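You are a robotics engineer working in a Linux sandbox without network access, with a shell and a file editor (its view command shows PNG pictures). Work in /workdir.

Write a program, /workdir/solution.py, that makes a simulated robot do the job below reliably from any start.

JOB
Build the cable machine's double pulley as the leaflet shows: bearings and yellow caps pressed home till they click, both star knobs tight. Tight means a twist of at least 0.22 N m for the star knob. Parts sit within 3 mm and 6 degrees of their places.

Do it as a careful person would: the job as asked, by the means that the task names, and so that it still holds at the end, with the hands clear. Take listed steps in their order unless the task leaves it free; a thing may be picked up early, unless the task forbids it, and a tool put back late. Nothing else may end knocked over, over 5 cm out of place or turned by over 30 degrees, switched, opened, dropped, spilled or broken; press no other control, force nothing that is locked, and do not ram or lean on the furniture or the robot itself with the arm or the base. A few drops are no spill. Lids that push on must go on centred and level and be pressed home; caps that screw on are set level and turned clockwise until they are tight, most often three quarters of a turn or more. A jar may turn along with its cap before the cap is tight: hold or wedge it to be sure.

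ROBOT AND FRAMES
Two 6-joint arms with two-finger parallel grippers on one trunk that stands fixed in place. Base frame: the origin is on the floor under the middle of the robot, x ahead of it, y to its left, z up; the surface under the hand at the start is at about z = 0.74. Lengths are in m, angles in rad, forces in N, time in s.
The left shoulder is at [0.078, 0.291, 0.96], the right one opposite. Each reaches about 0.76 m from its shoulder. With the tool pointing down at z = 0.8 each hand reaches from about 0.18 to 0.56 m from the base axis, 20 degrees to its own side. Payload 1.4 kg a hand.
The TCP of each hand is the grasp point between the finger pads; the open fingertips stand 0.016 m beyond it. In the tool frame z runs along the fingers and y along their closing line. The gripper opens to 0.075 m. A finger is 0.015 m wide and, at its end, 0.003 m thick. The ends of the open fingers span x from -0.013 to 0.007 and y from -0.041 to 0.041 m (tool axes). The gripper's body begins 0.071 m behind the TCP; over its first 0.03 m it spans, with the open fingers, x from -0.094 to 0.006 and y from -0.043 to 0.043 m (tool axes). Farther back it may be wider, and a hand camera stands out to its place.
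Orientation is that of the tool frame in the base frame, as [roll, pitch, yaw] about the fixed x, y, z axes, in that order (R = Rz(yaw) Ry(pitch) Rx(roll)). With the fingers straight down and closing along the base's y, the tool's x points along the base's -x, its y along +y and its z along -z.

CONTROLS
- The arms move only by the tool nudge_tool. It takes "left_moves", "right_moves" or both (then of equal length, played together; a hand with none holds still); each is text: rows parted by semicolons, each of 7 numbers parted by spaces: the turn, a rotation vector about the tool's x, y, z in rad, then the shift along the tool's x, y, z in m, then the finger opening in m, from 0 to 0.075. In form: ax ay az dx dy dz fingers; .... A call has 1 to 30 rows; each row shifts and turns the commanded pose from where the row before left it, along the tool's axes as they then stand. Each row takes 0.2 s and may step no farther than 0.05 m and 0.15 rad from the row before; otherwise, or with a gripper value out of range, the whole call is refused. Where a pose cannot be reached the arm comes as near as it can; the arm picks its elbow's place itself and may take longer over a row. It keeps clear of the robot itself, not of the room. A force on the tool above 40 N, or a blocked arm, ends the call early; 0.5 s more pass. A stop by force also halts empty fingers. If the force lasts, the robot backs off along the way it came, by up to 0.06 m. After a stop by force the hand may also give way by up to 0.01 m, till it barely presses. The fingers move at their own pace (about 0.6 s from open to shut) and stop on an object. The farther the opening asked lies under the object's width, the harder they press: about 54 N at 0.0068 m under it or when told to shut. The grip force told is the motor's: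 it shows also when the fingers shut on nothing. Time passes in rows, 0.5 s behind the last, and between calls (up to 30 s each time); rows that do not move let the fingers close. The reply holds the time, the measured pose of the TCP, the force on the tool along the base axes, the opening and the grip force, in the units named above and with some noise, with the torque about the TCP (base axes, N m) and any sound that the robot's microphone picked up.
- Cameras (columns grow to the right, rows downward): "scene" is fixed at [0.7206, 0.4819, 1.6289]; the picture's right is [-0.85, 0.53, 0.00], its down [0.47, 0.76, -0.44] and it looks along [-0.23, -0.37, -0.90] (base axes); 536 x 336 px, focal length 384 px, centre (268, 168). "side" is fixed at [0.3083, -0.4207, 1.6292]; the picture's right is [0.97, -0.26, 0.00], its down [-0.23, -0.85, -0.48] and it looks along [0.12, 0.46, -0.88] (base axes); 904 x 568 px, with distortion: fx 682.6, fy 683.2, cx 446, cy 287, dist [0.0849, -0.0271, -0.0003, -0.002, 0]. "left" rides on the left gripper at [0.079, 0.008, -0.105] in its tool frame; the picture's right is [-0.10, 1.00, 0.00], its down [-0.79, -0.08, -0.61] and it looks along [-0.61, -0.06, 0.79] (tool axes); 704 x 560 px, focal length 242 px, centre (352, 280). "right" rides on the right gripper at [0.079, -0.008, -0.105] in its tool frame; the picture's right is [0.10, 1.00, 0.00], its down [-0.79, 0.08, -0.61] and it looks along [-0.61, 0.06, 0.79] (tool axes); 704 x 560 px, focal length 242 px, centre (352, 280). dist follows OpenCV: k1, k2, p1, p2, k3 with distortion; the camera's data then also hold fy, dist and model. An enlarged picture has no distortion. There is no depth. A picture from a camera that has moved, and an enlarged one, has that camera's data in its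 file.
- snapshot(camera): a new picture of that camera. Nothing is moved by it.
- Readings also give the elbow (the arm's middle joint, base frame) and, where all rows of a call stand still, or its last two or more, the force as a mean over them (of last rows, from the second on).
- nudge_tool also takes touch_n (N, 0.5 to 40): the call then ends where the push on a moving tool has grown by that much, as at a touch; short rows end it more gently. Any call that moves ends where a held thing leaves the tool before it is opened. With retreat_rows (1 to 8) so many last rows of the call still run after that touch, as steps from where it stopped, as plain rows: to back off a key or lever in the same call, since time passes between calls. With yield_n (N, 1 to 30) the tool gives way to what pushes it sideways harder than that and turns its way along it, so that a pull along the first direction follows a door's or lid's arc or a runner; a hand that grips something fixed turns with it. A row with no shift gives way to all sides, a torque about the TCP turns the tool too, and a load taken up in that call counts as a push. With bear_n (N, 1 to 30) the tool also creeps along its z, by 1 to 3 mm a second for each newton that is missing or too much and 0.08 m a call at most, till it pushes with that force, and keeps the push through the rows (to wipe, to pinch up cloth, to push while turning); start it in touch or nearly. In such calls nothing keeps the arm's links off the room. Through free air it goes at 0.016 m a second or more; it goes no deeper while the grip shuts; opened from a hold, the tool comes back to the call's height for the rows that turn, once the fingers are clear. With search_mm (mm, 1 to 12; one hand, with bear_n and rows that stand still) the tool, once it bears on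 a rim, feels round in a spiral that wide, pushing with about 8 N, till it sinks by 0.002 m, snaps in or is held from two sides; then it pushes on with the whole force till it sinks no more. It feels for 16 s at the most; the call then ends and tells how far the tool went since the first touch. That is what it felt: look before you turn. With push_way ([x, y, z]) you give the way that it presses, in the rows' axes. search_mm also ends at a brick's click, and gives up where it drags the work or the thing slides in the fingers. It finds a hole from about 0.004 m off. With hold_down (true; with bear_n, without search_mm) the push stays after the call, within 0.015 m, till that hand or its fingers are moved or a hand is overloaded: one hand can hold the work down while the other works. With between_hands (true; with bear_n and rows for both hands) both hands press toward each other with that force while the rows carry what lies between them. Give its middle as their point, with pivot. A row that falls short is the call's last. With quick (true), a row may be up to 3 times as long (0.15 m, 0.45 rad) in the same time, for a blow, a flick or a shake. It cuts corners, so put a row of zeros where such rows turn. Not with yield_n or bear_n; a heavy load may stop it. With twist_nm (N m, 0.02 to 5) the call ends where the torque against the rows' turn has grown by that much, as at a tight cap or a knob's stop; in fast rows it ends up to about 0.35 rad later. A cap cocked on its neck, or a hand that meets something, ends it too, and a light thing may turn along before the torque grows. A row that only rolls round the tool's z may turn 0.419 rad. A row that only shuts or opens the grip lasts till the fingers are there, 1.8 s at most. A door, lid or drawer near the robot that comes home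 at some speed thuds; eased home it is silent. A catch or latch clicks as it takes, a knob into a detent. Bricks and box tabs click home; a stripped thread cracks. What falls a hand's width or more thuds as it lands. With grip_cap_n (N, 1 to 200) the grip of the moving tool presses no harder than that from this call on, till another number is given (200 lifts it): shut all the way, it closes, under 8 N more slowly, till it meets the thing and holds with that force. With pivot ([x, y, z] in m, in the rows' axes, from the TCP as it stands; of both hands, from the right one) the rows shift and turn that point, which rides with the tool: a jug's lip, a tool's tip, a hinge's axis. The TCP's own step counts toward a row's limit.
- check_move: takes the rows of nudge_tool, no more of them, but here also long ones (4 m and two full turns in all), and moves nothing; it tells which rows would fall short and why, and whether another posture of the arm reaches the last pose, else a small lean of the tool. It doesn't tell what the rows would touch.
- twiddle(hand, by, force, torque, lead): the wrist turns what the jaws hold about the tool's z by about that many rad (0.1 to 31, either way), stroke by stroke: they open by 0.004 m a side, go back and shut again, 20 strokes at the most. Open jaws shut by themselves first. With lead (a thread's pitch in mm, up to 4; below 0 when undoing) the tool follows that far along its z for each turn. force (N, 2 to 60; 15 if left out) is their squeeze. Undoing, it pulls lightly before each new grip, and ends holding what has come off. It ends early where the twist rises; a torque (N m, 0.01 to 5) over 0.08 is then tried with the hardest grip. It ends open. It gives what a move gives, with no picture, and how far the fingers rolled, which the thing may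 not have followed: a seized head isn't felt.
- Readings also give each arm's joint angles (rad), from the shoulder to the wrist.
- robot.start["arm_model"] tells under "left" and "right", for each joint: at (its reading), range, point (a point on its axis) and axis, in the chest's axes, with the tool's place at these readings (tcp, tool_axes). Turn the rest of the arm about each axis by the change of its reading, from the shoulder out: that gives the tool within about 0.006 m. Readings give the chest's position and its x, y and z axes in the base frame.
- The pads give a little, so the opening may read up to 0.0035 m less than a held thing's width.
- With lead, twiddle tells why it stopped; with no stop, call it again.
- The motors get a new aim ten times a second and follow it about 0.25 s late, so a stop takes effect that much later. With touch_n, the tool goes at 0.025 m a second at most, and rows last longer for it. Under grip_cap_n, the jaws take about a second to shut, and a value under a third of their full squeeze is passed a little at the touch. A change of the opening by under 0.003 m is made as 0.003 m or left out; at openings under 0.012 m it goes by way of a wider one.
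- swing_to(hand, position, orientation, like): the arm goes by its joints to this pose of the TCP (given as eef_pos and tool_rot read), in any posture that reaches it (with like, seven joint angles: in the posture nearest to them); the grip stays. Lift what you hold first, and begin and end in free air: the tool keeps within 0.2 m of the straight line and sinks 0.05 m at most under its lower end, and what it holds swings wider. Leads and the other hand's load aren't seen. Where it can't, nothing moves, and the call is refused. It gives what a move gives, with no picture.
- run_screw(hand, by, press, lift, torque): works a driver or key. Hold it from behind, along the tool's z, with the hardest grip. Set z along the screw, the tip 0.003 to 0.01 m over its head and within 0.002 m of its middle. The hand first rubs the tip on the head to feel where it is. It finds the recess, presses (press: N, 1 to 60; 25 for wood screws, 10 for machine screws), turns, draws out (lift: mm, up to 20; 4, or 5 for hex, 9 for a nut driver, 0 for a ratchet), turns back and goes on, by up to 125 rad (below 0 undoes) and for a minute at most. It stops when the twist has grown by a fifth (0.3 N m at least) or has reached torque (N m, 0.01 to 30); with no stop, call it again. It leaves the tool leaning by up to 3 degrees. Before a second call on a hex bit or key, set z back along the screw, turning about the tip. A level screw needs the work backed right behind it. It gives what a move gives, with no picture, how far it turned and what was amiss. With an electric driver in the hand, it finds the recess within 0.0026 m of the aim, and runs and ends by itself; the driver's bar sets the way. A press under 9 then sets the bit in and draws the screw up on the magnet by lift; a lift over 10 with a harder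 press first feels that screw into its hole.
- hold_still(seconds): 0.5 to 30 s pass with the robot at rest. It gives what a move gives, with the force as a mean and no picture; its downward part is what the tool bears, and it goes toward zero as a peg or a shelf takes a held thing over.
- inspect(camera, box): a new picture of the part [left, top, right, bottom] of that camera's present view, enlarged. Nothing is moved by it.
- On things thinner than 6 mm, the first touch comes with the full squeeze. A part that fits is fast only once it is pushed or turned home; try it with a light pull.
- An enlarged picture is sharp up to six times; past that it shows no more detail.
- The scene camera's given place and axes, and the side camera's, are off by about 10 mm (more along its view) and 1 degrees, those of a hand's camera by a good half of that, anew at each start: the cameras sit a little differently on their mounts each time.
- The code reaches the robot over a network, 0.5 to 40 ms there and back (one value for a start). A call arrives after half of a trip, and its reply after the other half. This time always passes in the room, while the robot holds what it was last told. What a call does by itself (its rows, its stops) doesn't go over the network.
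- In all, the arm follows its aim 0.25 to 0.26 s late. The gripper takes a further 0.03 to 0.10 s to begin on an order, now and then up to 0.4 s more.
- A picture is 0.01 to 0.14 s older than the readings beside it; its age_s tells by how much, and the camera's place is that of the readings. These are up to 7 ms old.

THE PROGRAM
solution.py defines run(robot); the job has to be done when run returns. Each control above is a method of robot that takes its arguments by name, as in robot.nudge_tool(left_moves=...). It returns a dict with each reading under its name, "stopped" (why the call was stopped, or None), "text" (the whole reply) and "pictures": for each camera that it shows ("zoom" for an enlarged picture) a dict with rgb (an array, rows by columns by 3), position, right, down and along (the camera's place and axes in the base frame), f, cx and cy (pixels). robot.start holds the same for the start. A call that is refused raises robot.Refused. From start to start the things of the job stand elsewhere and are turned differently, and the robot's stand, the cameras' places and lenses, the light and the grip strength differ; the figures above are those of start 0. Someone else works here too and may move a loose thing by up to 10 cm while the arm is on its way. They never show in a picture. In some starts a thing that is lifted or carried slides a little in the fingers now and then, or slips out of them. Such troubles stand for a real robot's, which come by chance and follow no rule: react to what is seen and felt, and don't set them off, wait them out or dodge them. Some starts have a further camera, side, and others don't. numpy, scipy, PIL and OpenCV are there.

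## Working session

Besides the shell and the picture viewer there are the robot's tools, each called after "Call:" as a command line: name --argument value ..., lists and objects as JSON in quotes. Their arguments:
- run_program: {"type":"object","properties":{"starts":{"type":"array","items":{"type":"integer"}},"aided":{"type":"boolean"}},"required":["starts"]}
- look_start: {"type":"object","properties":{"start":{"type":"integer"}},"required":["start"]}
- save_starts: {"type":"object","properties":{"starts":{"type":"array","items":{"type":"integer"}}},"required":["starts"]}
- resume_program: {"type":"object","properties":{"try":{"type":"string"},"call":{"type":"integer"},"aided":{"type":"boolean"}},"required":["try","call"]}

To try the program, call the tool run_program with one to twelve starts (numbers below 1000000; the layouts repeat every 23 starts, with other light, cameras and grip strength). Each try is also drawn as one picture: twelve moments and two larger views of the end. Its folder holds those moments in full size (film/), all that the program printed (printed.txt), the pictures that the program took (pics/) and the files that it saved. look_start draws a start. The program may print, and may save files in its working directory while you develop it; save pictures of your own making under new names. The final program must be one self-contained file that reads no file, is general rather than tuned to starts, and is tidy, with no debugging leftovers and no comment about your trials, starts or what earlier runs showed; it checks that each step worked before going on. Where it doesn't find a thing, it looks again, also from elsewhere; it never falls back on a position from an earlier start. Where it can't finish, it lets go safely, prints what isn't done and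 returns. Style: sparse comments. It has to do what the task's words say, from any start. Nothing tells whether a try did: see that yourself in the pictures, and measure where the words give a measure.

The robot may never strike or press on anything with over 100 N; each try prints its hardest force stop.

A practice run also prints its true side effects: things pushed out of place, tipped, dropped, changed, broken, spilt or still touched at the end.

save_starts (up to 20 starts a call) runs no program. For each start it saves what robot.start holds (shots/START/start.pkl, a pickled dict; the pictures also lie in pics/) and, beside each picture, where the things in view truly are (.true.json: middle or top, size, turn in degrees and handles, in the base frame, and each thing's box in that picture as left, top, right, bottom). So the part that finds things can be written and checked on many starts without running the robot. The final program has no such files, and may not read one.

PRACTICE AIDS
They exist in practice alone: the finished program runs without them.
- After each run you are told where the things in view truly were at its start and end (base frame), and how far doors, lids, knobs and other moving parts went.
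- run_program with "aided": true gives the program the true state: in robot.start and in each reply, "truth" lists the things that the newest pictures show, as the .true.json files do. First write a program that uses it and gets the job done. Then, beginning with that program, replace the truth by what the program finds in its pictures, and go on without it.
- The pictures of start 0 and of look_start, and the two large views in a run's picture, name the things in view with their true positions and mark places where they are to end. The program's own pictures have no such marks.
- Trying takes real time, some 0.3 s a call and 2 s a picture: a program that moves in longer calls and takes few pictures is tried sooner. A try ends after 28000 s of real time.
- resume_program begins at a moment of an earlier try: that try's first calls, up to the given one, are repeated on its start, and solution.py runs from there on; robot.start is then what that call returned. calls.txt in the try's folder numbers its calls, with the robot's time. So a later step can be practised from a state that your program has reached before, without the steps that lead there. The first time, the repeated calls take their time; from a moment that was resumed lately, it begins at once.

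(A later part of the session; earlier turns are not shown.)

```bash
cd /workdir/dev; sed -n 1,470p p5_job.py
```

```text
# ---------------------------------------------------------------- the job

WORK_TILTS = np.radians([20, 16, 24, 27])
FAR_TILTS = np.radians([20, 28, 36, 43, 48, 51, 10, 0, -10, -20, -30])
RESTING = [0.008, 0.008, 0.3, 0.02, 0.02, 0.006]
TIGHT, PITCH, LOBE = 0.38, 1.5 * MM, np.pi / 3


class Job:
    def __init__(self, robot):
        self.robot = robot
        self.calibration = Calibration()
        self.arms = [Arm(robot, side, self.calibration) for side in SIGN]
        self.scene = told_pose(robot.start['pictures']['scene'])
        self.plate, self.table_top, self.last_update = None, False, {}
        self.loose, self.fixtures, self.misses = [], [], []
        # The finished parts and the one that is on its post but not yet home, in the plate's axes.
        self.mounted, self.fresh = [], []
        self.threading, self.clicks = False, 0
        self.setbacks, self.random = Counter(), np.random.default_rng(0)

    def whim(self):
        """A random cost that makes a step be tried in other ways after it has failed."""
        return self.random.uniform(0, min(1.0, 0.4 * self.setbacks[len(self.mounted)]))

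    # ------------------------------------------------------------ moving about

    def stack(self):
        """The axle plate and the parts on it."""
        if not self.plate:
            return []
        return [self.plate] + [Thing(part.kind, self.plate.T @ part.T) for part in self.mounted + self.fresh]

    def covered(self):
        return any(part.kind is COVER for part in self.mounted + self.fresh)

    def obstacles(self, but=None, without=None):
        return np.vstack([thing.points() for thing in self.stack() + self.loose + self.fixtures
                          if thing is not but and thing.kind is not without])

    def safe_height(self, arm):
        """The height of the fingertips at which they and their load pass over everything."""
        top = max([thing.points()[:, 2].max() for thing in self.stack() + self.loose if thing is not arm.load], default=TABLE + 0.06)
        return top + 0.022 + (arm.load.kind.grip_height + 0.005 * arm.load.kind.weight if arm.load else 0.003)

    @staticmethod
    def raised(arm, T, height):
        """T lifted till the fingertips are at a height, and drawn in as far as the arm's reach asks."""
        T = shifted(T, UP * max(0.0, height - apply(T, TIP)[2]))
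        inward = rz(bearing_from(arm.side, T[:3, 3])) @ [-0.005, 0, 0]
        for k in range(20):
            if arm.solve(shifted(T, k * inward), 0.01) is not None:
                return shifted(T, k * inward)
        return T

    def lift(self, arm):
        height = self.safe_height(arm)
        for allowed, extra in ((0.004, 0.0), (0.008, 0.008)):
            if apply(arm.tool(), TIP)[2] < height - allowed:
                arm.follow(arm.straight(self.raised(arm, arm.tool(), height + extra), 0.01), free=False)

    def travel(self, arm, T, opening=None):
        """Up, across and down to T, with the other arm out of the way."""
        for other in self.arms:
            if other is not arm:
                self.park(other)
        self.cross(arm, T, opening)

    def cross(self, arm, T, opening=None):
        self.lift(arm)
        if not arm.load or not arm.aim_known:
            arm.swing(arm.rest(arm.q))
        height = self.safe_height(arm)
        end = self.raised(arm, T, height)
        a, b = arm.q, arm.need(end)
        n = int(2 + max(norm(end[:3, 3] - arm.tool()[:3, 3]) / 0.025, np.abs(b - a).max() / 0.09))
        path = []
        for s in np.linspace(0, 1, n + 1)[1:]:
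            q = a + (b - a) * (s - 0.6 * np.sin(2 * np.pi * s) / (2 * np.pi))
            via = self.raised(arm, arm.tool(q), height)
            for _ in range(20):
                if s < 1 and deck_room(via) < 0:
                    via = shifted(via, [0.005, 0, 0])
            lifted = arm.solve(via)
            path.append(q if lifted is None else lifted)
        if norm(change(T, end)) > 0.001:
            path += [path[-1]] + arm.straight(T, 0.012, end)
        arm.follow(path, opening)

    @staticmethod
    def lookout(arm, azimuth=0.9):
        """A pose high over the table; as a rule, out to the arm's own side."""
        azimuth *= SIGN[arm.side]
        return pose(facing(azimuth, 0.2), SHOULDER[arm.side] + rz(azimuth) @ [0.3, 0, 0.04])

    def parked(self, arm):
        return norm(arm.tool()[:3, 3] - self.lookout(arm)[:3, 3]) < 0.05

    def nearest_arm(self, thing):
        return min(self.arms, key=lambda arm: norm(thing.T[:3, 3] - SHOULDER[arm.side]) - 0.1 * arm.calibrated)

    def park(self, arm):
        if not self.parked(arm):
            self.cross(arm, self.lookout(arm))

    # ------------------------------------------------------------ looking

    @staticmethod
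    def view(arm, at, zoom):
        view = arm.look(at, zoom)
        if arm.load:
            view.screens.append((arm.tool() @ arm.in_hand, arm.load.kind.solids))
        return view

    def screen(self):
        """The axle plate with its finished parts, as something that hides other things."""
        return self.plate.T, assembly(self.mounted)(UP)[1]

    def see_fingers(self, arm):
        for _ in range(3):
            view = arm.look(apply(arm.tool(), [0, 0, 0.004]), 2.4)
            view.T, view.hand = self.calibration.mount(arm.side), None
            shape = finger_shape(arm.width)
            shifts = np.vstack([squares(0.012, 0.001) + depth * UP for depth in np.arange(-0.012, 0.013, 0.003)]) @ view.T[:3, :3].T
            start = pose(p=shifts[view.search(shape, pose(), shifts, 0.001).argmax()])
            match = view.fit(shape, start, [0.01] * 3 + [0.006] * 3, [0.004, 0.002, 0.001, 0.0005], pose())
            if match.quality > 0.7:
                return self.calibration.see_fingers(arm.side, view, match)
            arm.follow(arm.straight(shifted(arm.tool(), [0.02, -0.04 * SIGN[arm.side], 0]), 0.02))
        raise Failed(f'the {arm.side} fingers are not seen')

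    def see_plate(self, arm, at=None, zoom=2.2, doubt=0.0):
        """Measures the axle plate as this arm sees it now."""
        view = self.view(arm, apply(self.plate.T, [0, 0, 0.02]) if at is None else at, zoom)
        shape, step = assembly(self.mounted, self.fresh), 0.002 + 0.02 * doubt
        shifts = np.vstack([squares(0.02 + doubt, step) + 0.012 * k * UP for k in range(-int(45 * doubt), int(45 * doubt) + 1)])

        def fit(T, reaches):
            sigma = [0.006 + doubt] * 2 + [0.1] + [0.02] * 2 + [0.004 + 0.2 * doubt]
            return view.fit(shape, T, sigma, reaches, on_table(*T[:2, 3], heading(T)), 0.5 * MM if self.covered() else 0.2 * MM)

        match = fit(self.plate.T, [0.003, 0.0015, 0.0006])
        for yaw in sorted(np.arange(-6, 7) * 0.05, key=abs):
            if match.quality < (0.7 if yaw == 0 else 0.63):
                T = on_table(*self.plate.T[:2, 3], heading(self.plate.T) + yaw)
                other = fit(shifted(T, shifts[view.search(shape, T, shifts, step).argmax()]), [0.008, 0.005, 0.003, 0.0015, 0.0006])
                match = max(match, other, key=Match.merit)
        moved = change(match.T, self.plate.T)
        if norm(moved[3:]) > 0.001:
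            match = fit(match.T, [0.001, 0.0006])
        log('plate', arm.side, 'q %.2f n %d' % (match.quality, match.count), f1(change(match.T, self.plate.T)))
        surprise = norm(moved[3:]) > 0.008 + doubt or abs(moved[2]) > 0.05 + doubt
        if match.quality < (0.6 if surprise else 0.38 if self.covered() else 0.45) or match.count < 30:
            raise Unseen('the axle plate is not seen')
        self.plate.T = match.T
        moved = change(match.T, self.calibration.plate())
        if norm(moved[3:5]) > 0.004 + doubt or abs(moved[2]) > 0.025 + doubt:
            self.calibration.plate_moved(match.T, 0.03, 0.1)
        if match.quality > 0.65 and arm.weight < 2 and np.abs(arm.q - self.last_update.get(arm.side, 9)).max() > 0.06:
            self.last_update[arm.side] = arm.q
            self.calibration.see_plate(arm.side, arm.q, view, match)
            correction = self.calibration.camera(arm.side, arm.q) @ inv(view.T)
            self.plate.T, view.T = correction @ match.T, correction @ view.T
            view.screens, view.hand = [(correction @ T, solids) for T, solids in view.screens], (arm.tool(), arm.width)
        return view

    def calibrate(self, arm):
        """Looks at the axle plate: the first time from several postures, and at the fingers too."""
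        doubt, seen, looks = 0.05, 0, 1 if arm.calibrated else 4
        for reach, z, swing, tilt in ((0.3, 0.97, 0, 0.3), (0.42, 0.89, -0.7, 0.25), (0.4, 0.89, 0.7, 0.1), (0.46, 0.87, 0, 0.35),
                                      (0.36, 0.93, 0.35, 0.5), (0.48, 0.92, -0.35, 0.55), (0.33, 0.92, -0.3, 0.1)):
            way = self.plate.T[:3, 3] - SHOULDER[arm.side]
            azimuth, reach = np.arctan2(way[1], way[0]), min(reach, max(0.3, norm(way[:2]) - 0.02))
            beside = norm(way[:2]) - reach
            swing *= np.clip(1.3 - 3 * beside, 0.3, 1)
            T = pose(facing(azimuth + swing, tilt + np.clip(beside - 0.1, 0, 0.3)), [*(SHOULDER[arm.side] + rz(azimuth) @ [reach, 0, 0])[:2], z])
            if arm.solve(T, 0.03) is None or deck_room(T) < 0.003:
                continue
            self.travel(arm, T, OPEN)
            if not (arm.calibrated or seen):
                self.see_fingers(arm)
            distance = norm(self.plate.T[:3, 3] - self.calibration.camera(arm.side, arm.q)[:3, 3])
            try:
                self.see_plate(arm, None, np.clip(8 * distance, 1.5, 4), doubt)
            except Unseen:
                continue
            doubt, seen = 0.02, seen + 1
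            if seen == looks:
                break
        if seen < looks / 2:
            raise Unseen(f'the {arm.side} camera does not find the axle plate')
        arm.calibrated = True

    def see_thing(self, arm, thing, radius, zoom):
        """Measures a loose part near where it is believed to be."""
        kind = thing.kind
        view = self.view(arm, apply(thing.T, [0, 0, kind.height / 2]), zoom)
        view.screens.append(self.screen())
        step, sigma = 0.002 if kind.radius > 0.02 else 0.001, [0.04] * 2 + RESTING[2:] if kind is COVER else RESTING
        match = locate(view, kind.shape, kind.poses(thing.T), squares(radius, step), step, sigma)
        for rise in (-0.007, 0.007, -0.014, 0.014) if kind is COVER else (-0.005, 0.005, -0.01):
            if match.quality < 0.75:
                T = pose(thing.T[:3, :3], view.along_ray(thing.T[:3, 3], thing.T[2, 3] - TABLE + rise))
                other = locate(view, kind.shape, kind.poses(T), squares(radius + abs(rise), step), step, sigma)
                match = max(match, other, key=Match.merit)
        if match.quality < 0.55:
            leaning = view.fit(kind.shape, match.T, [0.2, 0.2] + RESTING[2:], [0.003, 0.0015, 0.0006, 0.0004])
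            match = max(match, leaning, key=Match.merit)
        log('thing', kind.name, 'q %.2f n %d' % (match.quality, match.count), f1(change(match.T, thing.T)), f1(match.T[:3, 3]))
        if match.quality < 0.55:
            self.misses.append(thing)
            raise Failed(f'the {kind.name} is not where it was')
        thing.T = match.T

    def look_closely(self, thing):
        arm, place = self.nearest_arm(thing), thing.T[:3, 3]
        if not arm.calibrated:
            self.calibrate(arm)
        self.travel(arm, self.raised(arm, gripping(place, bearing_from(arm.side, place), 0.7), TABLE + 0.09), OPEN)
        self.see_thing(arm, thing, 0.03, 1.6 if thing.kind is COVER else 3)

    def see_load(self, arm, doubt=0.0):
        """Measures how the part lies in the fingers, in which it may have slid or pivoted."""
        kind, tool = arm.load.kind, arm.tool()
        if not arm.holds():
            raise Failed(f'the {kind.name} has left the fingers')
        T = tool @ arm.in_hand
        view = arm.look(apply(T, [0, 0, kind.height / 2]), np.clip(0.11 / (kind.radius + 0.3 * kind.height + 0.006), 1.5, 6))
        sigma = [0.03, 0.03, 0.1, 0.003, 0.003, 0.003]
        match = view.fit(kind.shape, T, sigma, [0.002, 0.001, 0.0005, 0.0003])
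        pads, shifts = tool @ pose(p=[0, 0, 0.012]), squares(0.008, 0.001)[:, [0, 2, 1]] @ tool[:3, :3].T
        for pivot in (0, 0.15, -0.15, 0.3, -0.3):
            if match.quality < 0.65:
                other = locate(view, kind.shape, kind.poses(pads @ pose(ry(pivot)) @ inv(pads) @ T), shifts, 0.001, sigma)
                if other.merit() > match.merit() * (1.15 if pivot else 1):
                    match = other
        log('load', kind.name, 'q %.2f n %d' % (match.quality, match.count), f1(change(inv(tool) @ match.T, arm.in_hand)), 'w %.1f' % (arm.width * 1e3))
        if match.quality < 0.5:
            raise Failed(f'the {kind.name} is not seen in the hand')
        # A picture tells little about depth, so the part is taken to move along the line of sight only as it moves across it.
        before, after = (apply(at, [0, 0, kind.height / 2]) for at in (T, match.T))
        sight = (before - view.T[:3, 3]) / norm(before - view.T[:3, 3])
        along = (after - before) @ sight
        allowed = doubt + 2 * max(0.0, norm(after - before - along * sight) - 0.45 * MM)
        arm.in_hand = inv(tool) @ shifted(match.T, sight * (np.clip(along, -allowed, allowed) - along))

    def see_post(self, view, x):
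        """The top of a post in the plate's axes."""
        view.screens.append((self.plate.T, self.screen()[1][len(PLATE.solids):]))
        match = view.fit(post_shape(x), self.plate.T, [1e-4] * 3 + [5e-4, 5e-4, 1e-4], [0.001, 0.0005])
        offset = apply(inv(self.plate.T), match.T[:3, 3]) * [1, 1, 0] * (match.quality > 0.6 and match.count > 25)
        log('post', 'q %.2f n %d' % (match.quality, match.count), f1(offset))
        return offset + [x, 0, AXLE_TOP if x in AXLES else POST_TOP]

    def see_mounted(self, arm, kind, x, seat):
        """How far above its seat the part on a post is, or None where it is not there."""
        expected = self.fresh or self.missing()[kind]
        self.fresh = self.fresh or [Thing(kind, pose(p=(x, 0, seat)))]
        T = self.plate.T @ self.fresh[0].T
        distance = norm(T[:3, 3] - self.calibration.camera(arm.side, arm.q)[:3, 3])
        view = self.see_plate(arm, apply(self.plate.T, [x, 0, 0.035]), 1.5 if kind is COVER else np.clip(13 * distance, 1.5, 2.4))
        view.screens.append(self.screen())
        T = self.plate.T @ pose(self.fresh[0].T[:3, :3], (x, 0, seat))

        def search(highest):
            shifts = np.arange(-0.001, highest, 0.001)[:, None, None] * UP + squares(0.001, 0.001)
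            return locate(view, kind.shape, kind.poses(T), shifts.reshape(-1, 3), 0.001, [0.02, 0.02, 0.3, 0.003, 0.003, 0.005])

        match = max(search(AXLE_TOP - seat), search(0.0025), key=lambda match: match.quality)
        place, eye = apply(inv(self.plate.T), [match.T[:3, 3], view.T[:3, 3]]) - [x, 0, seat]
        ray = (place - eye) / norm(place - eye)
        place -= ray * (place[:2] @ ray[:2]) / (ray[:2] @ ray[:2] + 0.03)
        log('mounted', kind.name, 'q %.2f n %d' % (match.quality, match.count), f1(place), f1(match.T[:3, 2]))
        if match.quality < (0.29 if expected else 0.42) or norm(place[:2]) > 0.0025 or place[2] < -0.003:
            self.fresh = []
            return None
        self.fresh = [Thing(kind, pose(rz(heading(inv(self.plate.T) @ match.T) * (kind is KNOB)), (x, 0, seat + place[2])))]
        return place[2]

    def height_on_post(self, arm, kind, x, seat):
        proud = self.see_mounted(arm, kind, x, seat)
        if proud is None:
            raise Failed(f'the {kind.name} is not on its post')
        return proud

    # ------------------------------------------------------------ finding the parts

    def views(self):
        """The scene camera's view, then the hand cameras' from high up, the most promising first."""
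        for arm in self.arms:
            self.park(arm)
        yield panorama(self.robot, 'scene', self.scene, 3)
        middle = np.mean([thing.T[:3, 3] for thing in self.stack()[:1] + self.loose] or [[0.5, 0, TABLE]], axis=0)
        lookouts = [(arm, self.lookout(arm, azimuth)) for arm in self.arms for azimuth in (-0.6, 0.1, 0.8, 1.5)]
        lookouts.sort(key=lambda lookout: norm(apply(lookout[1], [-0.15, 0, 0.2]) - middle))
        for arm, T in lookouts[:5]:
            if self.plate and not arm.calibrated:
                self.calibrate(arm)
            self.travel(arm, T, OPEN)
            view = panorama(self.robot, arm.side, self.calibration.camera(arm.side, arm.q), 2)
            view.hand = arm.tool(), arm.width
            yield view

    def find_plate(self, view, lean):
        """Looks closely at each place where the axle plate may be, and corrects the view by it; tells whether it is found."""
        known = self.plate
        matches = Ground(view, lean).slabs(assembly(self.mounted, self.fresh), 0, COVER_SEAT if self.covered() else PLATE_TOP,
                                           self.fixtures, heading(known.T) if known else 0)
        matches.sort(key=lambda match: (norm(match.T[:3, 3] - known.T[:3, 3]) if known else 0) - match.quality)
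        for match in matches + [known] * bool(known):
            self.plate = Thing(PLATE, match.T)
            self.calibration.plate_moved(match.T, 0.03, 0.1)
            try:
                self.calibrate(self.nearest_arm(self.plate))
            except Unseen:
                continue
            if match is not known:
                view.T[:2, 3] += self.plate.T[:2, 3] - match.T[:2, 3]
            return True
        self.plate = known
        return False

    def find_cover(self, ground):
        """Finds the cover, which lies on its blocks or, away from them, on the table."""
        matches = ground.slabs(cover_shape, BLOCKS.height, BLOCKS.height + COVER.height, self.stack())
        if matches:
            T = max(matches, key=lambda match: match.quality).T
            propped = all(norm((thing.T - T)[:2, 3]) < 0.045 for thing in self.fixtures if thing.kind is BLOCKS)
            self.loose.append(Thing(COVER, T if propped else pose(T[:3, :3], ground.view.along_ray(T[:3, 3], 0)), propped))
            self.fixtures = self.fixtures or ground.leaflet(self.loose[-1])

    def missing(self):
        """How many parts of each kind are neither on their posts nor found on the table."""
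        return Counter(kind for kind, _, _ in STEPS[len(self.mounted + self.fresh):]) - Counter(thing.kind for thing in self.loose)

    def find_small_things(self, ground, least_quality):
        leaflet = [thing for thing in self.fixtures if thing.kind is LEAFLET]
        self.loose += ground.small_things(self.missing(), self.stack() + self.loose + leaflet + self.misses, least_quality)

    def survey(self):
        """Finds the axle plate and the parts that are still to be mounted; faint ones count only where no view is better."""
        earlier, self.loose, grounds, found = self.loose, [], [], False
        for number, view in enumerate(self.views()):
            lean = 0.015 if number else 0.003
            found = found or self.find_plate(view, lean)
            ground = Ground(view, lean)
            grounds.append(ground)
            if found and self.missing()[COVER]:
                self.find_cover(ground)
            self.find_small_things(ground, 0.51)
            if number == 0:
                self.table_top |= Ground(View(self.robot.start['pictures']['scene'], view.T)).top
            if number == 0 or found and view.shows(self.plate.T[:3, 3]):
                self.table_top |= ground.top | ground.taken(self.stack() + self.loose, 7)
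            log('SURVEY', number, {k.name: n for k, n in self.missing().items()})
            if found and not self.missing():
                break
        else:
            for ground in grounds:
                self.find_small_things(ground, 0.42)
            log('SURVEY faint', {k.name: n for k, n in self.missing().items()})
            self.misses = []
        if not found:
            raise Failed('the axle plate is not found')
        # A thing that has not moved may have been measured from close by.
        for thing in self.loose:
            for old in earlier:
                if old.kind is thing.kind and norm((old.T - thing.T)[:2, 3]) < min(0.02, 1.5 * thing.kind.radius):
                    thing.T[:2, 3] = old.T[:2, 3]

    # ------------------------------------------------------------ picking up and putting down

    def grasps(self, arm, thing, tilts, for_mounting=False):
        """Ways to grip a thing, as (cost, grasp), the best first."""
        kind, obstacles = thing.kind, self.obstacles(thing, BLOCKS if thing.kind is COVER else None)
        yaws = np.radians(np.arange(0, 360, {KNOB: 60, COVER: 180 if for_mounting else 90}.get(kind, 15)))
        if kind is PLATE:
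            obstacles = np.vstack([obstacles, apply(thing.T, kind.points[norm(kind.points[:, :2]) > 0.01])])
        options = [Grasp(arm, thing, yaw, tilt) for tilt in tilts for yaw in yaws]
        costs = [grasp.cost(obstacles, least_bend=0.75 * for_mounting) + grasp.by_holes + self.whim() for grasp in options]
        return [(costs[i], options[i]) for i in np.argsort(costs) if np.isfinite(costs[i])]

    def pick(self, grasp):
        arm, thing, kind = grasp.arm, grasp.thing, grasp.thing.kind
        log('PICK', kind.name, arm.side, 'yaw %.0f tilt %.0f' % (np.degrees(wrap(grasp.yaw + heading(thing.T))), np.degrees(grasp.tilt)), f1(thing.T[:3, 3]))

        def measure(radius, zoom):
            if kind is PLATE:
                self.see_plate(arm)
            else:
                self.see_thing(arm, thing, radius, zoom)

        if not arm.calibrated:
            self.calibrate(arm)
        zoom = np.clip(0.075 / (kind.radius + 0.3 * kind.height + 0.006), 1.4, 5)
        self.travel(arm, self.raised(arm, grasp.tool(grasp.over + 0.025), TABLE + 0.07), grasp.gape)
        measure(0.03, min(zoom, 3.0))
        arm.follow(arm.straight(self.raised(arm, grasp.tool(grasp.over), 0)))
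        measure(0.004, zoom)
        self.straddle(grasp)
        self.grip(grasp)
        if kind is not PLATE:
            self.loose.remove(thing)
        if kind is COVER and not any(other.kind is BLOCKS for other in self.fixtures):
            self.fixtures.append(Thing(BLOCKS, on_table(*thing.T[:2, 3], heading(thing.T))))

    def straddle(self, grasp):
        """Lowers the open fingers from just over a thing round it."""
        arm = grasp.arm
        gap = 0.007 if grasp.by_holes else 0.004
        if not grasp.by_holes:
            arm.trim(self.raised(arm, grasp.tool(grasp.over), 0), TIP, 0, 1.5 * MM * arm.coarseness(), 4 * MM)
        arm.follow(arm.straight(arm.tool(arm.poised(grasp.tool(), gap)), 0.006))
        arm.trim(grasp.tool(), TIP, gap, 0.5 * MM if grasp.by_holes else 0.8 * MM * arm.coarseness(), 1.8 * MM)
        for extra in (0.002, 0.005):
            if grasp.short() > 1.2 * MM:
                arm.dip(grasp.short() + extra * (grasp.height < 1.5 * MM))
                log('short', f1(grasp.short()))
        if grasp.by_holes and grasp.short() > 1.2 * MM:
            arm.feel(0.008, 0.008)

    @staticmethod
    def grip(grasp):
        arm, thing, kind = grasp.arm, grasp.thing, grasp.thing.kind
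        log('at', f1(apply(inv(thing.T) @ arm.tool(), TIP)))
        arm.relax()
        arm.set_opening(grasp.width - (0.008 if kind.weight > 2 else 0.006))
        log('grip w %.1f f %.0f' % (arm.width * 1e3, arm.grip))
        if abs(arm.width - grasp.width + 0.001) > 0.0035 or arm.grip < 6:
            arm.set_opening(grasp.gape)
            raise Failed(f'the {kind.name} is not between the fingers')
        arm.load, arm.in_hand, arm.held_width = thing, inv(arm.tool()) @ thing.T, arm.width
        arm.in_hand[1, 3], arm.weight = 0, kind.weight

    @staticmethod
    def let_go(arm, gap=0.012):
        arm.weight = 0.0
        arm.relax()
        arm.set_opening(min(OPEN, arm.width + gap))
        arm.load = None

    def put_down(self, arm, T):
        """Sets the load on the table at the pose T."""
        thing = arm.load
        log('PUT', thing.kind.name, f1(T[:3, 3]), heading(T))
        goal = T @ inv(arm.in_hand)
        self.travel(arm, shifted(goal, 0.02 * UP))
        arm.follow(arm.straight(shifted(goal, 0.004 * UP), 0.005), free=False)
        arm.dip(apply(arm.tool(), TIP)[2] - apply(goal, TIP)[2] + 0.006)
        T = arm.tool() @ arm.in_hand
        log('down', f1(T[:3, 3]), 'w %.1f' % (arm.width * 1e3))
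        thing.T, thing.propped = on_table(*T[:2, 3], heading(T)), False
        self.let_go(arm)
        if thing is not self.plate:
            self.loose.append(thing)
        self.lift(arm)

    def free_places(self, thing, yaws, room):
        """Poses on the table at which the thing would have room on all sides."""
        others = cKDTree(self.obstacles(thing)[:, :2])
        outline = np.unique(thing.kind.points * [1, 1, 0], axis=0)[::3]
        top = cv2.morphologyEx(np.uint8(self.table_top), cv2.MORPH_CLOSE, np.ones((7, 7), np.uint8))
        inland = cv2.distanceTransform(top, cv2.DIST_L2, 5) * Ground.CELL
        for x in np.arange(-0.01, 0.62, 0.025):
            for y in np.arange(-0.8, 0.81, 0.025):
                for yaw in yaws if off_deck(np.array([x, y])) > 0.06 else ():
                    P = apply(on_table(x, y, yaw), outline)
                    if inland[Ground.cell(P)].min() > 0.025 and others.query(P[:, :2])[0].min() > room:
```

```bash
cd /workdir/dev; sed -n 470,900p p5_job.py
```

```text
                    if inland[Ground.cell(P)].min() > 0.025 and others.query(P[:, :2])[0].min() > room:
                        yield on_table(x, y, yaw)

    def carry(self, thing, grasps, places):
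        """Moves a thing by one of the grasps to one of the places, given as (effort, pose), the least first; gives the arm."""
        obstacles, best, way = self.obstacles(thing), np.inf, None
        turns = (0, np.pi) if thing.kind in (PLATE, COVER) else np.radians(np.arange(0, 360, 20))
        for effort, T in places:
            hopeful = [(effort + cost, grasp) for cost, grasp in grasps if effort + cost + 0.6 < best]
            if not hopeful:
                break
            for (cost, grasp), yaw in product(hopeful, turns):
                total = cost + grasp.cost(obstacles, T @ pose(rz(yaw)))
                if total < best:
                    best, way = total, (grasp, T @ pose(rz(yaw)))
        if way is None:
            raise Failed(f'there is no way to move the {thing.kind.name}')
        grasp, T = way
        self.pick(grasp)
        self.put_down(grasp.arm, T)
        return grasp.arm

    def bring(self, thing, workers):
        """Puts a thing down where one of the workers can take it well."""
        if min(norm((thing.T[:3, 3] - at)[:2]) for at in SHOULDER.values()) > 0.62:
            self.look_closely(thing)
        grasps = sum((self.grasps(arm, thing, FAR_TILTS)[:4] for arm in self.arms), [])
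        is_cover = thing.kind is COVER
        obstacles = self.obstacles(thing)

        def effort(T):
            stretch = min(abs(norm((T[:3, 3] - SHOULDER[arm.side])[:2]) - 0.43) for arm in workers)
            return 10 * stretch + 3 * norm(T[:3, 3] - thing.T[:3, 3])

        def handy(T):
            return any(Grasp(arm, thing, yaw, WORK_TILTS[0]).cost(obstacles, T) < 0.8 for arm in workers
                       for yaw in ((0, np.pi) if is_cover else [bearing_from(arm.side, T[:3, 3])]))

        places = sorted(self.free_places(thing, np.radians(np.arange(0, 180, 22.5)) if is_cover else [0], 0.03), key=effort)
        self.carry(thing, grasps, ((effort(T), T) for T in places if handy(T)))

    def set_aside(self, arm):
        """Puts the load down on a free place nearby."""
        self.lift(arm)
        held, obstacles = arm.tool() @ arm.in_hand, self.obstacles(arm.load)
        places = self.free_places(arm.load, heading(held) + np.radians([0, -30, 30, -60, 60]), 0.03)
        for T in sorted(places, key=lambda T: norm(change(T, held) * [0, 0, 0.1, 1, 1, 0])):
            goal = T @ inv(arm.in_hand)
            if all(arm.solve(shifted(goal, h * UP), 0.1) is not None for h in (0, 0.1)) and clearance(goal, arm.width + 0.012, obstacles) > 0.012:
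                return self.put_down(arm, T)
        raise Failed(f'there is no place for the {arm.load.kind.name}')

    def free_hands(self):
        """Lets go of whatever is held, safely, and lifts the hands clear."""
        for arm in self.arms:
            if arm.load and not arm.holds():
                arm.load, arm.weight = None, 0.0
            if arm.load and self.fresh:
                self.let_go(arm)
            elif arm.load:
                self.set_aside(arm)
            self.lift(arm)

    # ------------------------------------------------------------ the work place

    @staticmethod
    def serves(arm, T):
        """Whether an arm can work on all posts of the plate at T."""
        def fits(x, yaw, height):
            tool = gripping(apply(T, [x, 0, height]), heading(T) + yaw, WORK_TILTS[0])
            return arm.solve(tool, 0.15) is not None and deck_room(tool) > 0.008
        return any(all(fits(x, yaw, height) for x in POSTS[::2] for height in (0.1, 0.005)) for yaw in (0, np.pi))

    def set_up(self):
        """Stands the axle plate where the arms can best work on it."""
        if self.mounted or self.threading or all(self.serves(arm, self.plate.T) for arm in self.arms):
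            return
        reach = {arm: [norm((thing.T[:3, 3] - SHOULDER[arm.side])[:2]) < 0.56 for thing in self.loose] for arm in self.arms}

        def effort(T):
            workers = [arm for arm in self.arms if norm((T[:3, 3] - SHOULDER[arm.side])[:2]) < 0.53 and self.serves(arm, T)]
            if not workers:
                return np.inf
            far = np.sum(~np.any([reach[arm] for arm in workers], axis=0))
            stretch = max(abs(norm((T[:3, 3] - SHOULDER[arm.side])[:2]) - 0.38) for arm in workers)
            return far + 10 * stretch + 2 * norm(T[:3, 3] - self.plate.T[:3, 3]) + 20 * max(0.0, 0.13 - off_deck(T[:3, 3]))

        places = [(effort(T), T) for T in self.free_places(self.plate, np.radians(np.arange(0, 180, 15)), 0.022)]
        log('stations', len(places), sorted(round(e, 2) for e, _ in places)[:5], 'now', effort(self.plate.T))
        places = sorted((place for place in places if place[0] < effort(self.plate.T) - 1), key=lambda place: place[0])
        if places:
            grasps = sum((self.grasps(arm, self.plate, FAR_TILTS)[:12] for arm in self.arms), [])
            self.see_plate(self.carry(self.plate, grasps, places), doubt=0.02)

    # ------------------------------------------------------------ mounting

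    def post_yaw(self, arm, kind, x, seat, tilt):
        """The best heading of the hand at a post, from the plate's long axis, as (cost, yaw)."""
        heights = seat + kind.grip_height, AXLE_TOP + kind.grip_height + 0.02
        openings = kind.width, min(OPEN, kind.width + 0.012)
        obstacles, options = self.obstacles(), [(np.inf, 0)]
        local = apply(inv(self.plate.T), obstacles) - [x, 0, 0]
        obstacles = obstacles[(norm(local[:, :2]) > (kind.radius + 0.001 if self.fresh else 0.006)) & (local[:, 2] > heights[0] + (0.01 if kind is BEARING else 0.002))]
        for swing in (0,) if kind is COVER else np.radians([0, -8, 8, -16, 16, -25, 25, -40, 40, -55, 55, -70, 70, 90]):
            for yaw in (swing, swing + np.pi):
                poses = [gripping(apply(self.plate.T, [x, 0, h]), heading(self.plate.T) + yaw, tilt) for h in heights]
                joints = [arm.solve(T, 0.08) for T in poses]
                if all(q is not None for q in joints):
                    room = min(clearance(T, opening, obstacles) for T in poses for opening in openings)
                    if room > 0.002:
                        cost = 0.3 * abs(joints[0][5]) + 0.5 * abs(swing) + (abs(swing) > 0.5) + 100 * max(0.0, 0.012 - room)
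                        options.append((cost + 0.7 * strain(joints[1]) + 0.5 * self.whim(), yaw))
        return min(options)

    def fetch(self, kind, x, seat):
        """Picks up a part of this kind with an arm that can mount it."""
        for _ in range(4):
            at_post = {(arm, tilt): self.post_yaw(arm, kind, x, seat, tilt)[0] for arm in self.arms for tilt in WORK_TILTS}
            workers = [arm for arm in self.arms if at_post[arm, WORK_TILTS[0]] < np.inf]
            things = [thing for thing in self.loose if thing.kind is kind]
            if not workers or not things:
                break
            options = [(cost + at_post[arm, grasp.tilt] + 0.1 * self.parked(arm), grasp) for arm in workers
                       for thing in things for cost, grasp in self.grasps(arm, thing, WORK_TILTS, True)]
            cost, grasp = min(options, key=lambda option: option[0], default=(np.inf, None))
            if cost < np.inf:
                self.pick(grasp)
                return grasp.arm
            self.bring(min(things, key=lambda thing: norm(thing.T[:3, 3] - self.plate.T[:3, 3])), workers)
        raise Failed(f'no {kind.name} can be fetched')

    def over_post(self, arm, place, yaw):
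        """The tool pose that holds the load upright with its underside at a place on the plate."""
        R = facing(heading(self.plate.T) + yaw, np.arcsin(-arm.in_hand[0, 2]))
        R = turn(np.cross(R @ arm.in_hand[:3, 2], self.plate.T[:3, 2])) @ R
        if arm.load.kind is COVER:
            R = rz(wrap(heading(self.plate.T) - heading(R @ arm.in_hand[:3, :3]), np.pi)) @ R
        return pose(R, apply(self.plate.T, place) - R @ arm.in_hand[:3, 3])

    def base(self, arm):
        """The load's underside in the plate's axes."""
        return apply(inv(self.plate.T) @ arm.tool(), arm.in_hand[:3, 3])

    def align(self, arm, top, offset, yaw, aside):
        """Poises the load just over the top of a post. The cover hides the posts, so it comes in from the side."""
        is_cover, gap, point = arm.load.kind is COVER, 2.5 * MM, arm.in_hand[:3, 3]
        if is_cover:
            arm.follow(arm.straight(self.over_post(arm, top + aside + 0.012 * UP, yaw), 0.01))
            arm.follow(arm.straight(self.over_post(arm, top + 0.8 * aside + 0.008 * UP, yaw), 0.005))
            self.see_plate(arm, None, 1.4)
            arm.follow(arm.straight(self.over_post(arm, top + 0.007 * UP, yaw), 0.01))
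        arm.follow(arm.straight(arm.tool(arm.poised(self.over_post(arm, top + offset, yaw), gap + 0.001)), 0.008))
        for _ in range(3):
            if not is_cover:
                self.see_plate(arm, apply(self.plate.T, top - 0.015 * UP))
            before = apply(arm.tool(), point)
            arm.trim(self.over_post(arm, top + offset, yaw), point, gap, 0.4 * MM, 1.5 * MM, 0.006 if is_cover else 1)
            if is_cover or norm(apply(arm.tool(), point) - before) < 0.002:
                break
        log('aligned', f1(offset), f1(arm.miss(self.over_post(arm, top + offset, yaw), point, gap)[0]), f1(self.base(arm) - top))

    def enter(self, arm, top):
        """Lowers the poised load and feels for the post; tells whether it has gone on."""
        arm.dip(self.base(arm)[2] - top[2] + 0.0045)
        log('dipped', f1(self.base(arm) - top))
        for sway in (0.006, 0.016, 0.028):
            if self.base(arm)[2] > top[2] - 0.0035 and norm((self.base(arm) - top)[:2]) < 0.004:
                arm.feel(0.005, sway, 0.03 * (arm.load.kind is COVER))
                log('felt', f1(self.base(arm) - top), arm.wrench[3:])
        return self.base(arm)[2] < top[2] - 0.0035 and norm((self.base(arm) - top)[:2]) < 0.0055

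    def thread(self, arm, x, seat):
        """Lowers the load over the post at x; gives the hand's heading."""
        kind = arm.load.kind
        self.lift(arm)
        self.see_load(arm, 0.7 * MM)
        cost, yaw = self.post_yaw(arm, kind, x, seat, np.arcsin(-arm.in_hand[0, 2]))
        log('THREAD', kind.name, x, 'cost %.2f yaw %.0f' % (cost, np.degrees(yaw)), f1(arm.in_hand[:3, 3]), f1(arm.in_hand[:3, 2]))
        if cost == np.inf:
            raise Failed(f'the {kind.name} lies badly in the fingers')
        top = np.array([x, 0, AXLE_TOP if x in AXLES or kind is COVER else POST_TOP])
        aside = np.array([0, 0.055 * np.sign(self.plate.T[0, 1]), 0]) * (kind is COVER)
        self.threading = True
        self.travel(arm, self.over_post(arm, top + aside + 0.025 * UP, yaw))
        view = self.see_plate(arm, apply(self.plate.T, top - 0.02 * UP), 1.6 if kind is COVER else 2.2)
        self.see_load(arm)
        if kind is not COVER:
            top = self.see_post(view, x)
        way = 0
        for probe in ((0, 0), (1.5, 0), (0, 0), (-1.5, 0), (0, 1.8), (0, -1.8), (3, 0)):
            self.align(arm, top, rz(yaw) @ [way * probe[0], probe[1], -0.4] * MM, yaw, aside)
            if self.enter(arm, top):
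                break
            # A part that seems to be stopped above the post is farther from the camera than it looks.
            high = self.base(arm)[2] - top[2]
            way = way or (-1 if high > 0 else 1)
            log('blocked', f1(self.base(arm) - top))
            arm.follow(arm.straight(shifted(arm.tool(), (0.008 + max(0.0, -high)) * UP), 0.004), free=False)
            self.see_load(arm)
        else:
            raise Failed(f'the {kind.name} does not go on its post')
        self.fresh = [Thing(kind, pose(p=(x, 0, seat)))]
        self.sink(arm, top, seat, yaw)
        return yaw

    def sink(self, arm, top, seat, yaw):
        """Slides the load down its post as far as it goes freely, and leaves it there."""
        kind = arm.load.kind
        while True:
            height = self.base(arm)[2]
            goal = max(seat - 0.002, height - (0.007 if kind in (KNOB, CAP) or height > top[2] - 0.008 else 0.02))
            arm.follow(arm.straight(self.over_post(arm, [*top[:2], goal], yaw), 0.005), free=False)
            log('sunk', f1(self.base(arm) - [*top[:2], seat]), arm.wrench[3:])
            if kind not in (KNOB, CAP) and seat + 0.005 < self.base(arm)[2] > height - 0.002:
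                arm.feel(0.005, 0.016, 0.04 * (kind is COVER))
                log('felt', f1(self.base(arm) - [*top[:2], seat]), arm.wrench[3:])
            if self.base(arm)[2] < seat + 0.0015 or self.base(arm)[2] > height - 0.002:
                break
        self.calibration.plate_moved(self.plate.T, 0.002, 0.02)
        self.let_go(arm)
        self.lift(arm)

    def hover(self, kind, x, seat):
        """Brings an empty hand over a post; gives the arm and its heading."""
        options = [(*self.post_yaw(arm, kind, x, seat, WORK_TILTS[0]), arm) for arm in self.arms]
        cost, yaw, arm = min(options, key=lambda option: option[0] + 0.3 * self.parked(option[2]))
        if cost == np.inf:
            raise Failed(f'no arm reaches the post of the {kind.name}')
        if not arm.calibrated:
            self.calibrate(arm)
        self.travel(arm, gripping(apply(self.plate.T, [x, 0, 0.09]), heading(self.plate.T) + yaw, WORK_TILTS[0]), min(OPEN, kind.width + 0.012))
        return arm, yaw

    def push_down(self, arm, x, seat, yaw):
        """Takes hold of a part that is stuck on its post and works it down."""
        part = self.stack()[-1]
        grasp = Grasp(arm, part, yaw, WORK_TILTS[0])
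        arm.follow(arm.straight(grasp.tool(grasp.over)), grasp.gape)
        self.straddle(grasp)
        self.grip(grasp)
        self.sink(arm, np.array([x, 0, AXLE_TOP]), seat, yaw)

    def clicked(self):
        return sum(arm.clicks for arm in self.arms) > self.clicks

    def press(self, arm, x, yaw):
        """Presses the part on a post down with the fingertips till it clicks."""
        part = self.fresh[0]
        top = part.T[2, 3] + part.kind.height

        def at(height):
            return gripping(apply(self.plate.T, [x, 0, height]), heading(self.plate.T) + yaw, WORK_TILTS[0], 0)

        arm.follow(arm.straight(at(max(top + 0.01, AXLE_TOP + 0.005))), 0.019 if part.kind is BEARING else 0.0)
        self.see_plate(arm, apply(self.plate.T, [x, 0, 0.04]))
        if part.kind is BEARING:
            arm.trim(at(AXLE_TOP + 0.005), TIP, 0, 1.5 * MM, 4 * MM)
        arm.follow(arm.straight(arm.tool(arm.poised(at(top), 0.004)), 0.008))
        arm.trim(at(top), TIP, 0.004, 0.7 * MM, 2 * MM)
        arm.dip(apply(arm.tool(), TIP)[2] - apply(at(top), TIP)[2] + 0.002)
        try:
            for force in (8, 15, 21, 26, 30, 33):
                arm.bear(force)
                log('press', force, f1(apply(inv(self.plate.T) @ arm.tool(), TIP) - [x, 0, top]), arm.wrench[3:], self.clicked())
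                if self.clicked():
                    break
        except Stopped:
            pass
        arm.relax()
        self.lift(arm)

    # ------------------------------------------------------------ tightening the knobs

    def best_stroke(self, x):
        """The arm and tilt with the widest range of headings round the axle at x, and that range."""
        place = apply(self.plate.T, [x, 0, 0.044 + KNOB.grip_height])
        obstacles = self.obstacles()
        obstacles = obstacles[(obstacles[:, 2] > TABLE + 0.06) & (norm(obstacles[:, :2] - place[:2]) > 0.03)]
        options = []
        for arm in self.arms:
            for tilt in np.radians([6, 12, 20, 27]):
                stroke, handicap = [], 0.4 * self.parked(arm) + self.whim()
                for yaw in bearing_from(arm.side, place) + np.radians(np.arange(-120, 121, 5)):
                    poses = [gripping(place + h * UP, yaw, tilt) for h in (0, 0.04)]
                    q = arm.solve(poses[0])
                    if all(arm.solve(T, 0.1) is not None and clearance(T, 0.056, obstacles) > 0.005 for T in poses) and q[2] > 0.8:
                        stroke.append((yaw, strain(q)))
                        worth = min(yaw - stroke[0][0], 3.3) - 2 * np.mean(stroke, axis=0)[1] - 0.1 * abs(q[5])
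                        options.append((worth - handicap, arm, tilt, stroke[0][0], yaw))
                    else:
                        stroke = []
        _, arm, tilt, low, high = max(options, key=lambda option: option[0], default=(0, None, 0, 0, 0))
        if high - low < LOBE + 0.1:
            raise Failed('no arm can turn the star knob')
        return arm, tilt, low, high

    @staticmethod
    def twist(arm, axle, angle, force):
        """Turns the knob in the hand clockwise while bearing on it, and steers it back to where its axle stood."""
        T = arm.tool()
        knob = pose(p=apply(T, arm.in_hand[:3, 3]))
        back = np.clip((axle - knob[:3, 3]) * [1, 1, 0], -0.008, 0.008)
        path = [arm.need(shifted(knob, s * back) @ pose(rz(-s * angle)) @ inv(knob) @ T)
                for s in np.linspace(0, 1, 3 + int(angle / 0.085))[1:]]
        aims = [aim + arm.effort(q, -force * UP) for aim, q in zip(arm.leading(path)[0], path)]
        arm.play(aims + [aims[-1]] * 2)
        turned = -change(arm.tool(), T)[2]
        if turned < angle - 0.08 and arm.wrench[2] < 0.6:
            # The robot has held the command back, which the reply does not tell.
            arm.aim, arm.aim_known = arm.aim + arm.q - path[-1], False
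        return turned

    def screw(self, x, seat):
        """Turns the knob on the axle at x down, stroke by stroke, till it is tight."""
        arm, tilt, low, high = self.best_stroke(x)
        log('SCREW', arm.side, np.degrees([tilt, low, high]))
        if not arm.calibrated:
            self.calibrate(arm)
        twist, snug, firm, now, axle = 0.0, 0.0, 0.0, None, None

        def tight():
            return twist >= TIGHT or firm > 0.25

        for _ in range(70):
            knob = self.stack()[-1]
            start = high - (high - heading(knob.T)) % LOBE
            grasp = Grasp(arm, knob, start - heading(knob.T), tilt)
            if now is None:
                self.travel(arm, grasp.tool(grasp.over + 0.005), 0.056)
            else:
                arm.follow([arm.need(gripping(knob.T[:3, 3] + UP * (grasp.height + MM), yaw, tilt))
                            for yaw in np.linspace(now, start, 3 + int(abs(start - now) / 0.12))[1:]])
            proud = self.height_on_post(arm, KNOB, x, seat)
            knob.T = self.stack()[-1].T
            grasp.yaw = start - heading(knob.T) - wrap(start - heading(knob.T), LOBE)
            if now is None:
                axle = knob.T[:3, 3]
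                self.straddle(grasp)
            else:
                arm.trim(grasp.tool(MM), TIP, 0, 0.8 * MM, 2 * MM)
                if grasp.short() > 3.2 * MM:
                    arm.dip(grasp.short() - MM)
            self.grip(grasp)
            now = start
            while now > low + 0.05 and arm.aim_known and not tight() and snug < 1.3:
                angle, force = (0.11, 20) if twist > 0.1 else (0.2, 12) if proud < 1.5 * MM else (0.6, 4)
                angle = min(angle, now - low)
                turned = self.twist(arm, axle, angle, force)
                now, proud = now - turned, proud - PITCH * turned / (2 * np.pi)
                arm.torques.append(arm.wrench[2])
                twist = arm.wrench[2] - min(0.16, np.median(arm.torques))
                snug, firm = (snug + turned) * (twist > 0.1), firm + turned * (twist > 0.8 * TIGHT)
                log('  twist %.3f of %.3f: %.2f' % (turned, angle, twist), arm.wrench, f1(self.base(arm) - [x, 0, seat]))
            self.let_go(arm, 0.018)
            left = arm.tool() @ arm.in_hand
            self.plate.T = shifted(self.plate.T, (left[:3, 3] - apply(self.plate.T, [x, 0, 0])) * [1, 1, 0])
            self.calibration.plate_moved(self.plate.T, 0.003, 0.03)
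            self.fresh = [Thing(KNOB, pose(rz(heading(left) - heading(self.plate.T)), (x, 0, seat + max(0.0, proud))))]
            if tight() or snug >= 1.3:
                break
            if not arm.aim_known:
                low, now = min(now + 0.1, high - LOBE - 0.1), None
        self.lift(arm)
        if not tight() or self.height_on_post(arm, KNOB, x, seat) > 1.5 * MM:
            raise Failed('the star knob is not tight')

    # ------------------------------------------------------------ the steps

    def mount(self, kind, x, seat):
        """Does one step of the leaflet, or the rest of it."""
        proud = None
        if self.threading:
            arm, yaw = self.hover(kind, x, seat)
            proud = self.see_mounted(arm, kind, x, seat)
            if proud is None and self.missing()[kind]:
                raise Failed(f'the {kind.name} is neither on its post nor on the table')
        if proud is None:
            self.threading = False
            arm = self.fetch(kind, x, seat)
            yaw = self.thread(arm, x, seat)
            proud = self.height_on_post(arm, kind, x, seat)
        if kind is KNOB:
            self.screw(x, seat)
        elif kind in (BEARING, CAP):
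            for _ in range(2):
                if not self.clicked():
                    self.press(arm, x, yaw)
                    proud = self.height_on_post(arm, kind, x, seat)
            if proud > (2.5 * MM if self.clicked() else 0.5 * MM):
                self.clicks = sum(arm.clicks for arm in self.arms)
                raise Failed(f'the {kind.name} has not clicked home')
        elif proud > 3 * MM:
            self.push_down(arm, x, seat, yaw)
            if self.height_on_post(arm, kind, x, seat) > 3 * MM:
                raise Failed(f'the {kind.name} is stuck on its post')
        self.mounted.append(Thing(kind, pose(self.fresh[0].T[:3, :3], (x, 0, seat))))
        self.fresh, self.threading, self.clicks = [], False, sum(arm.clicks for arm in self.arms)

    def build(self):
        self.free_hands()
        self.survey()
        self.set_up()
        for step in STEPS[len(self.mounted):]:
            checkpoint(self)
            self.mount(*step)

    def finish(self):
        self.free_hands()
        for arm in self.arms:
            self.park(arm)


def work(job, robot):
    while len(job.mounted) < len(STEPS) and job.setbacks[len(job.mounted)] < 8:
        try:
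            job.build()
        except (Failed, robot.Refused) as reason:
            log('FAILED', reason, [f.name for f in traceback.extract_tb(reason.__traceback__)][2:])
            job.setbacks[len(job.mounted)] += 1
    try:
        job.finish()
    except (Failed, robot.Refused) as reason:
        print('The hands are not parked:', reason)
    left = Counter(kind.name for kind, _, _ in STEPS[len(job.mounted):])
    print('Not mounted: ' + ', '.join(f'{n} x {name}' for name, n in left.items()) if left else 'The double pulley is built.')
```

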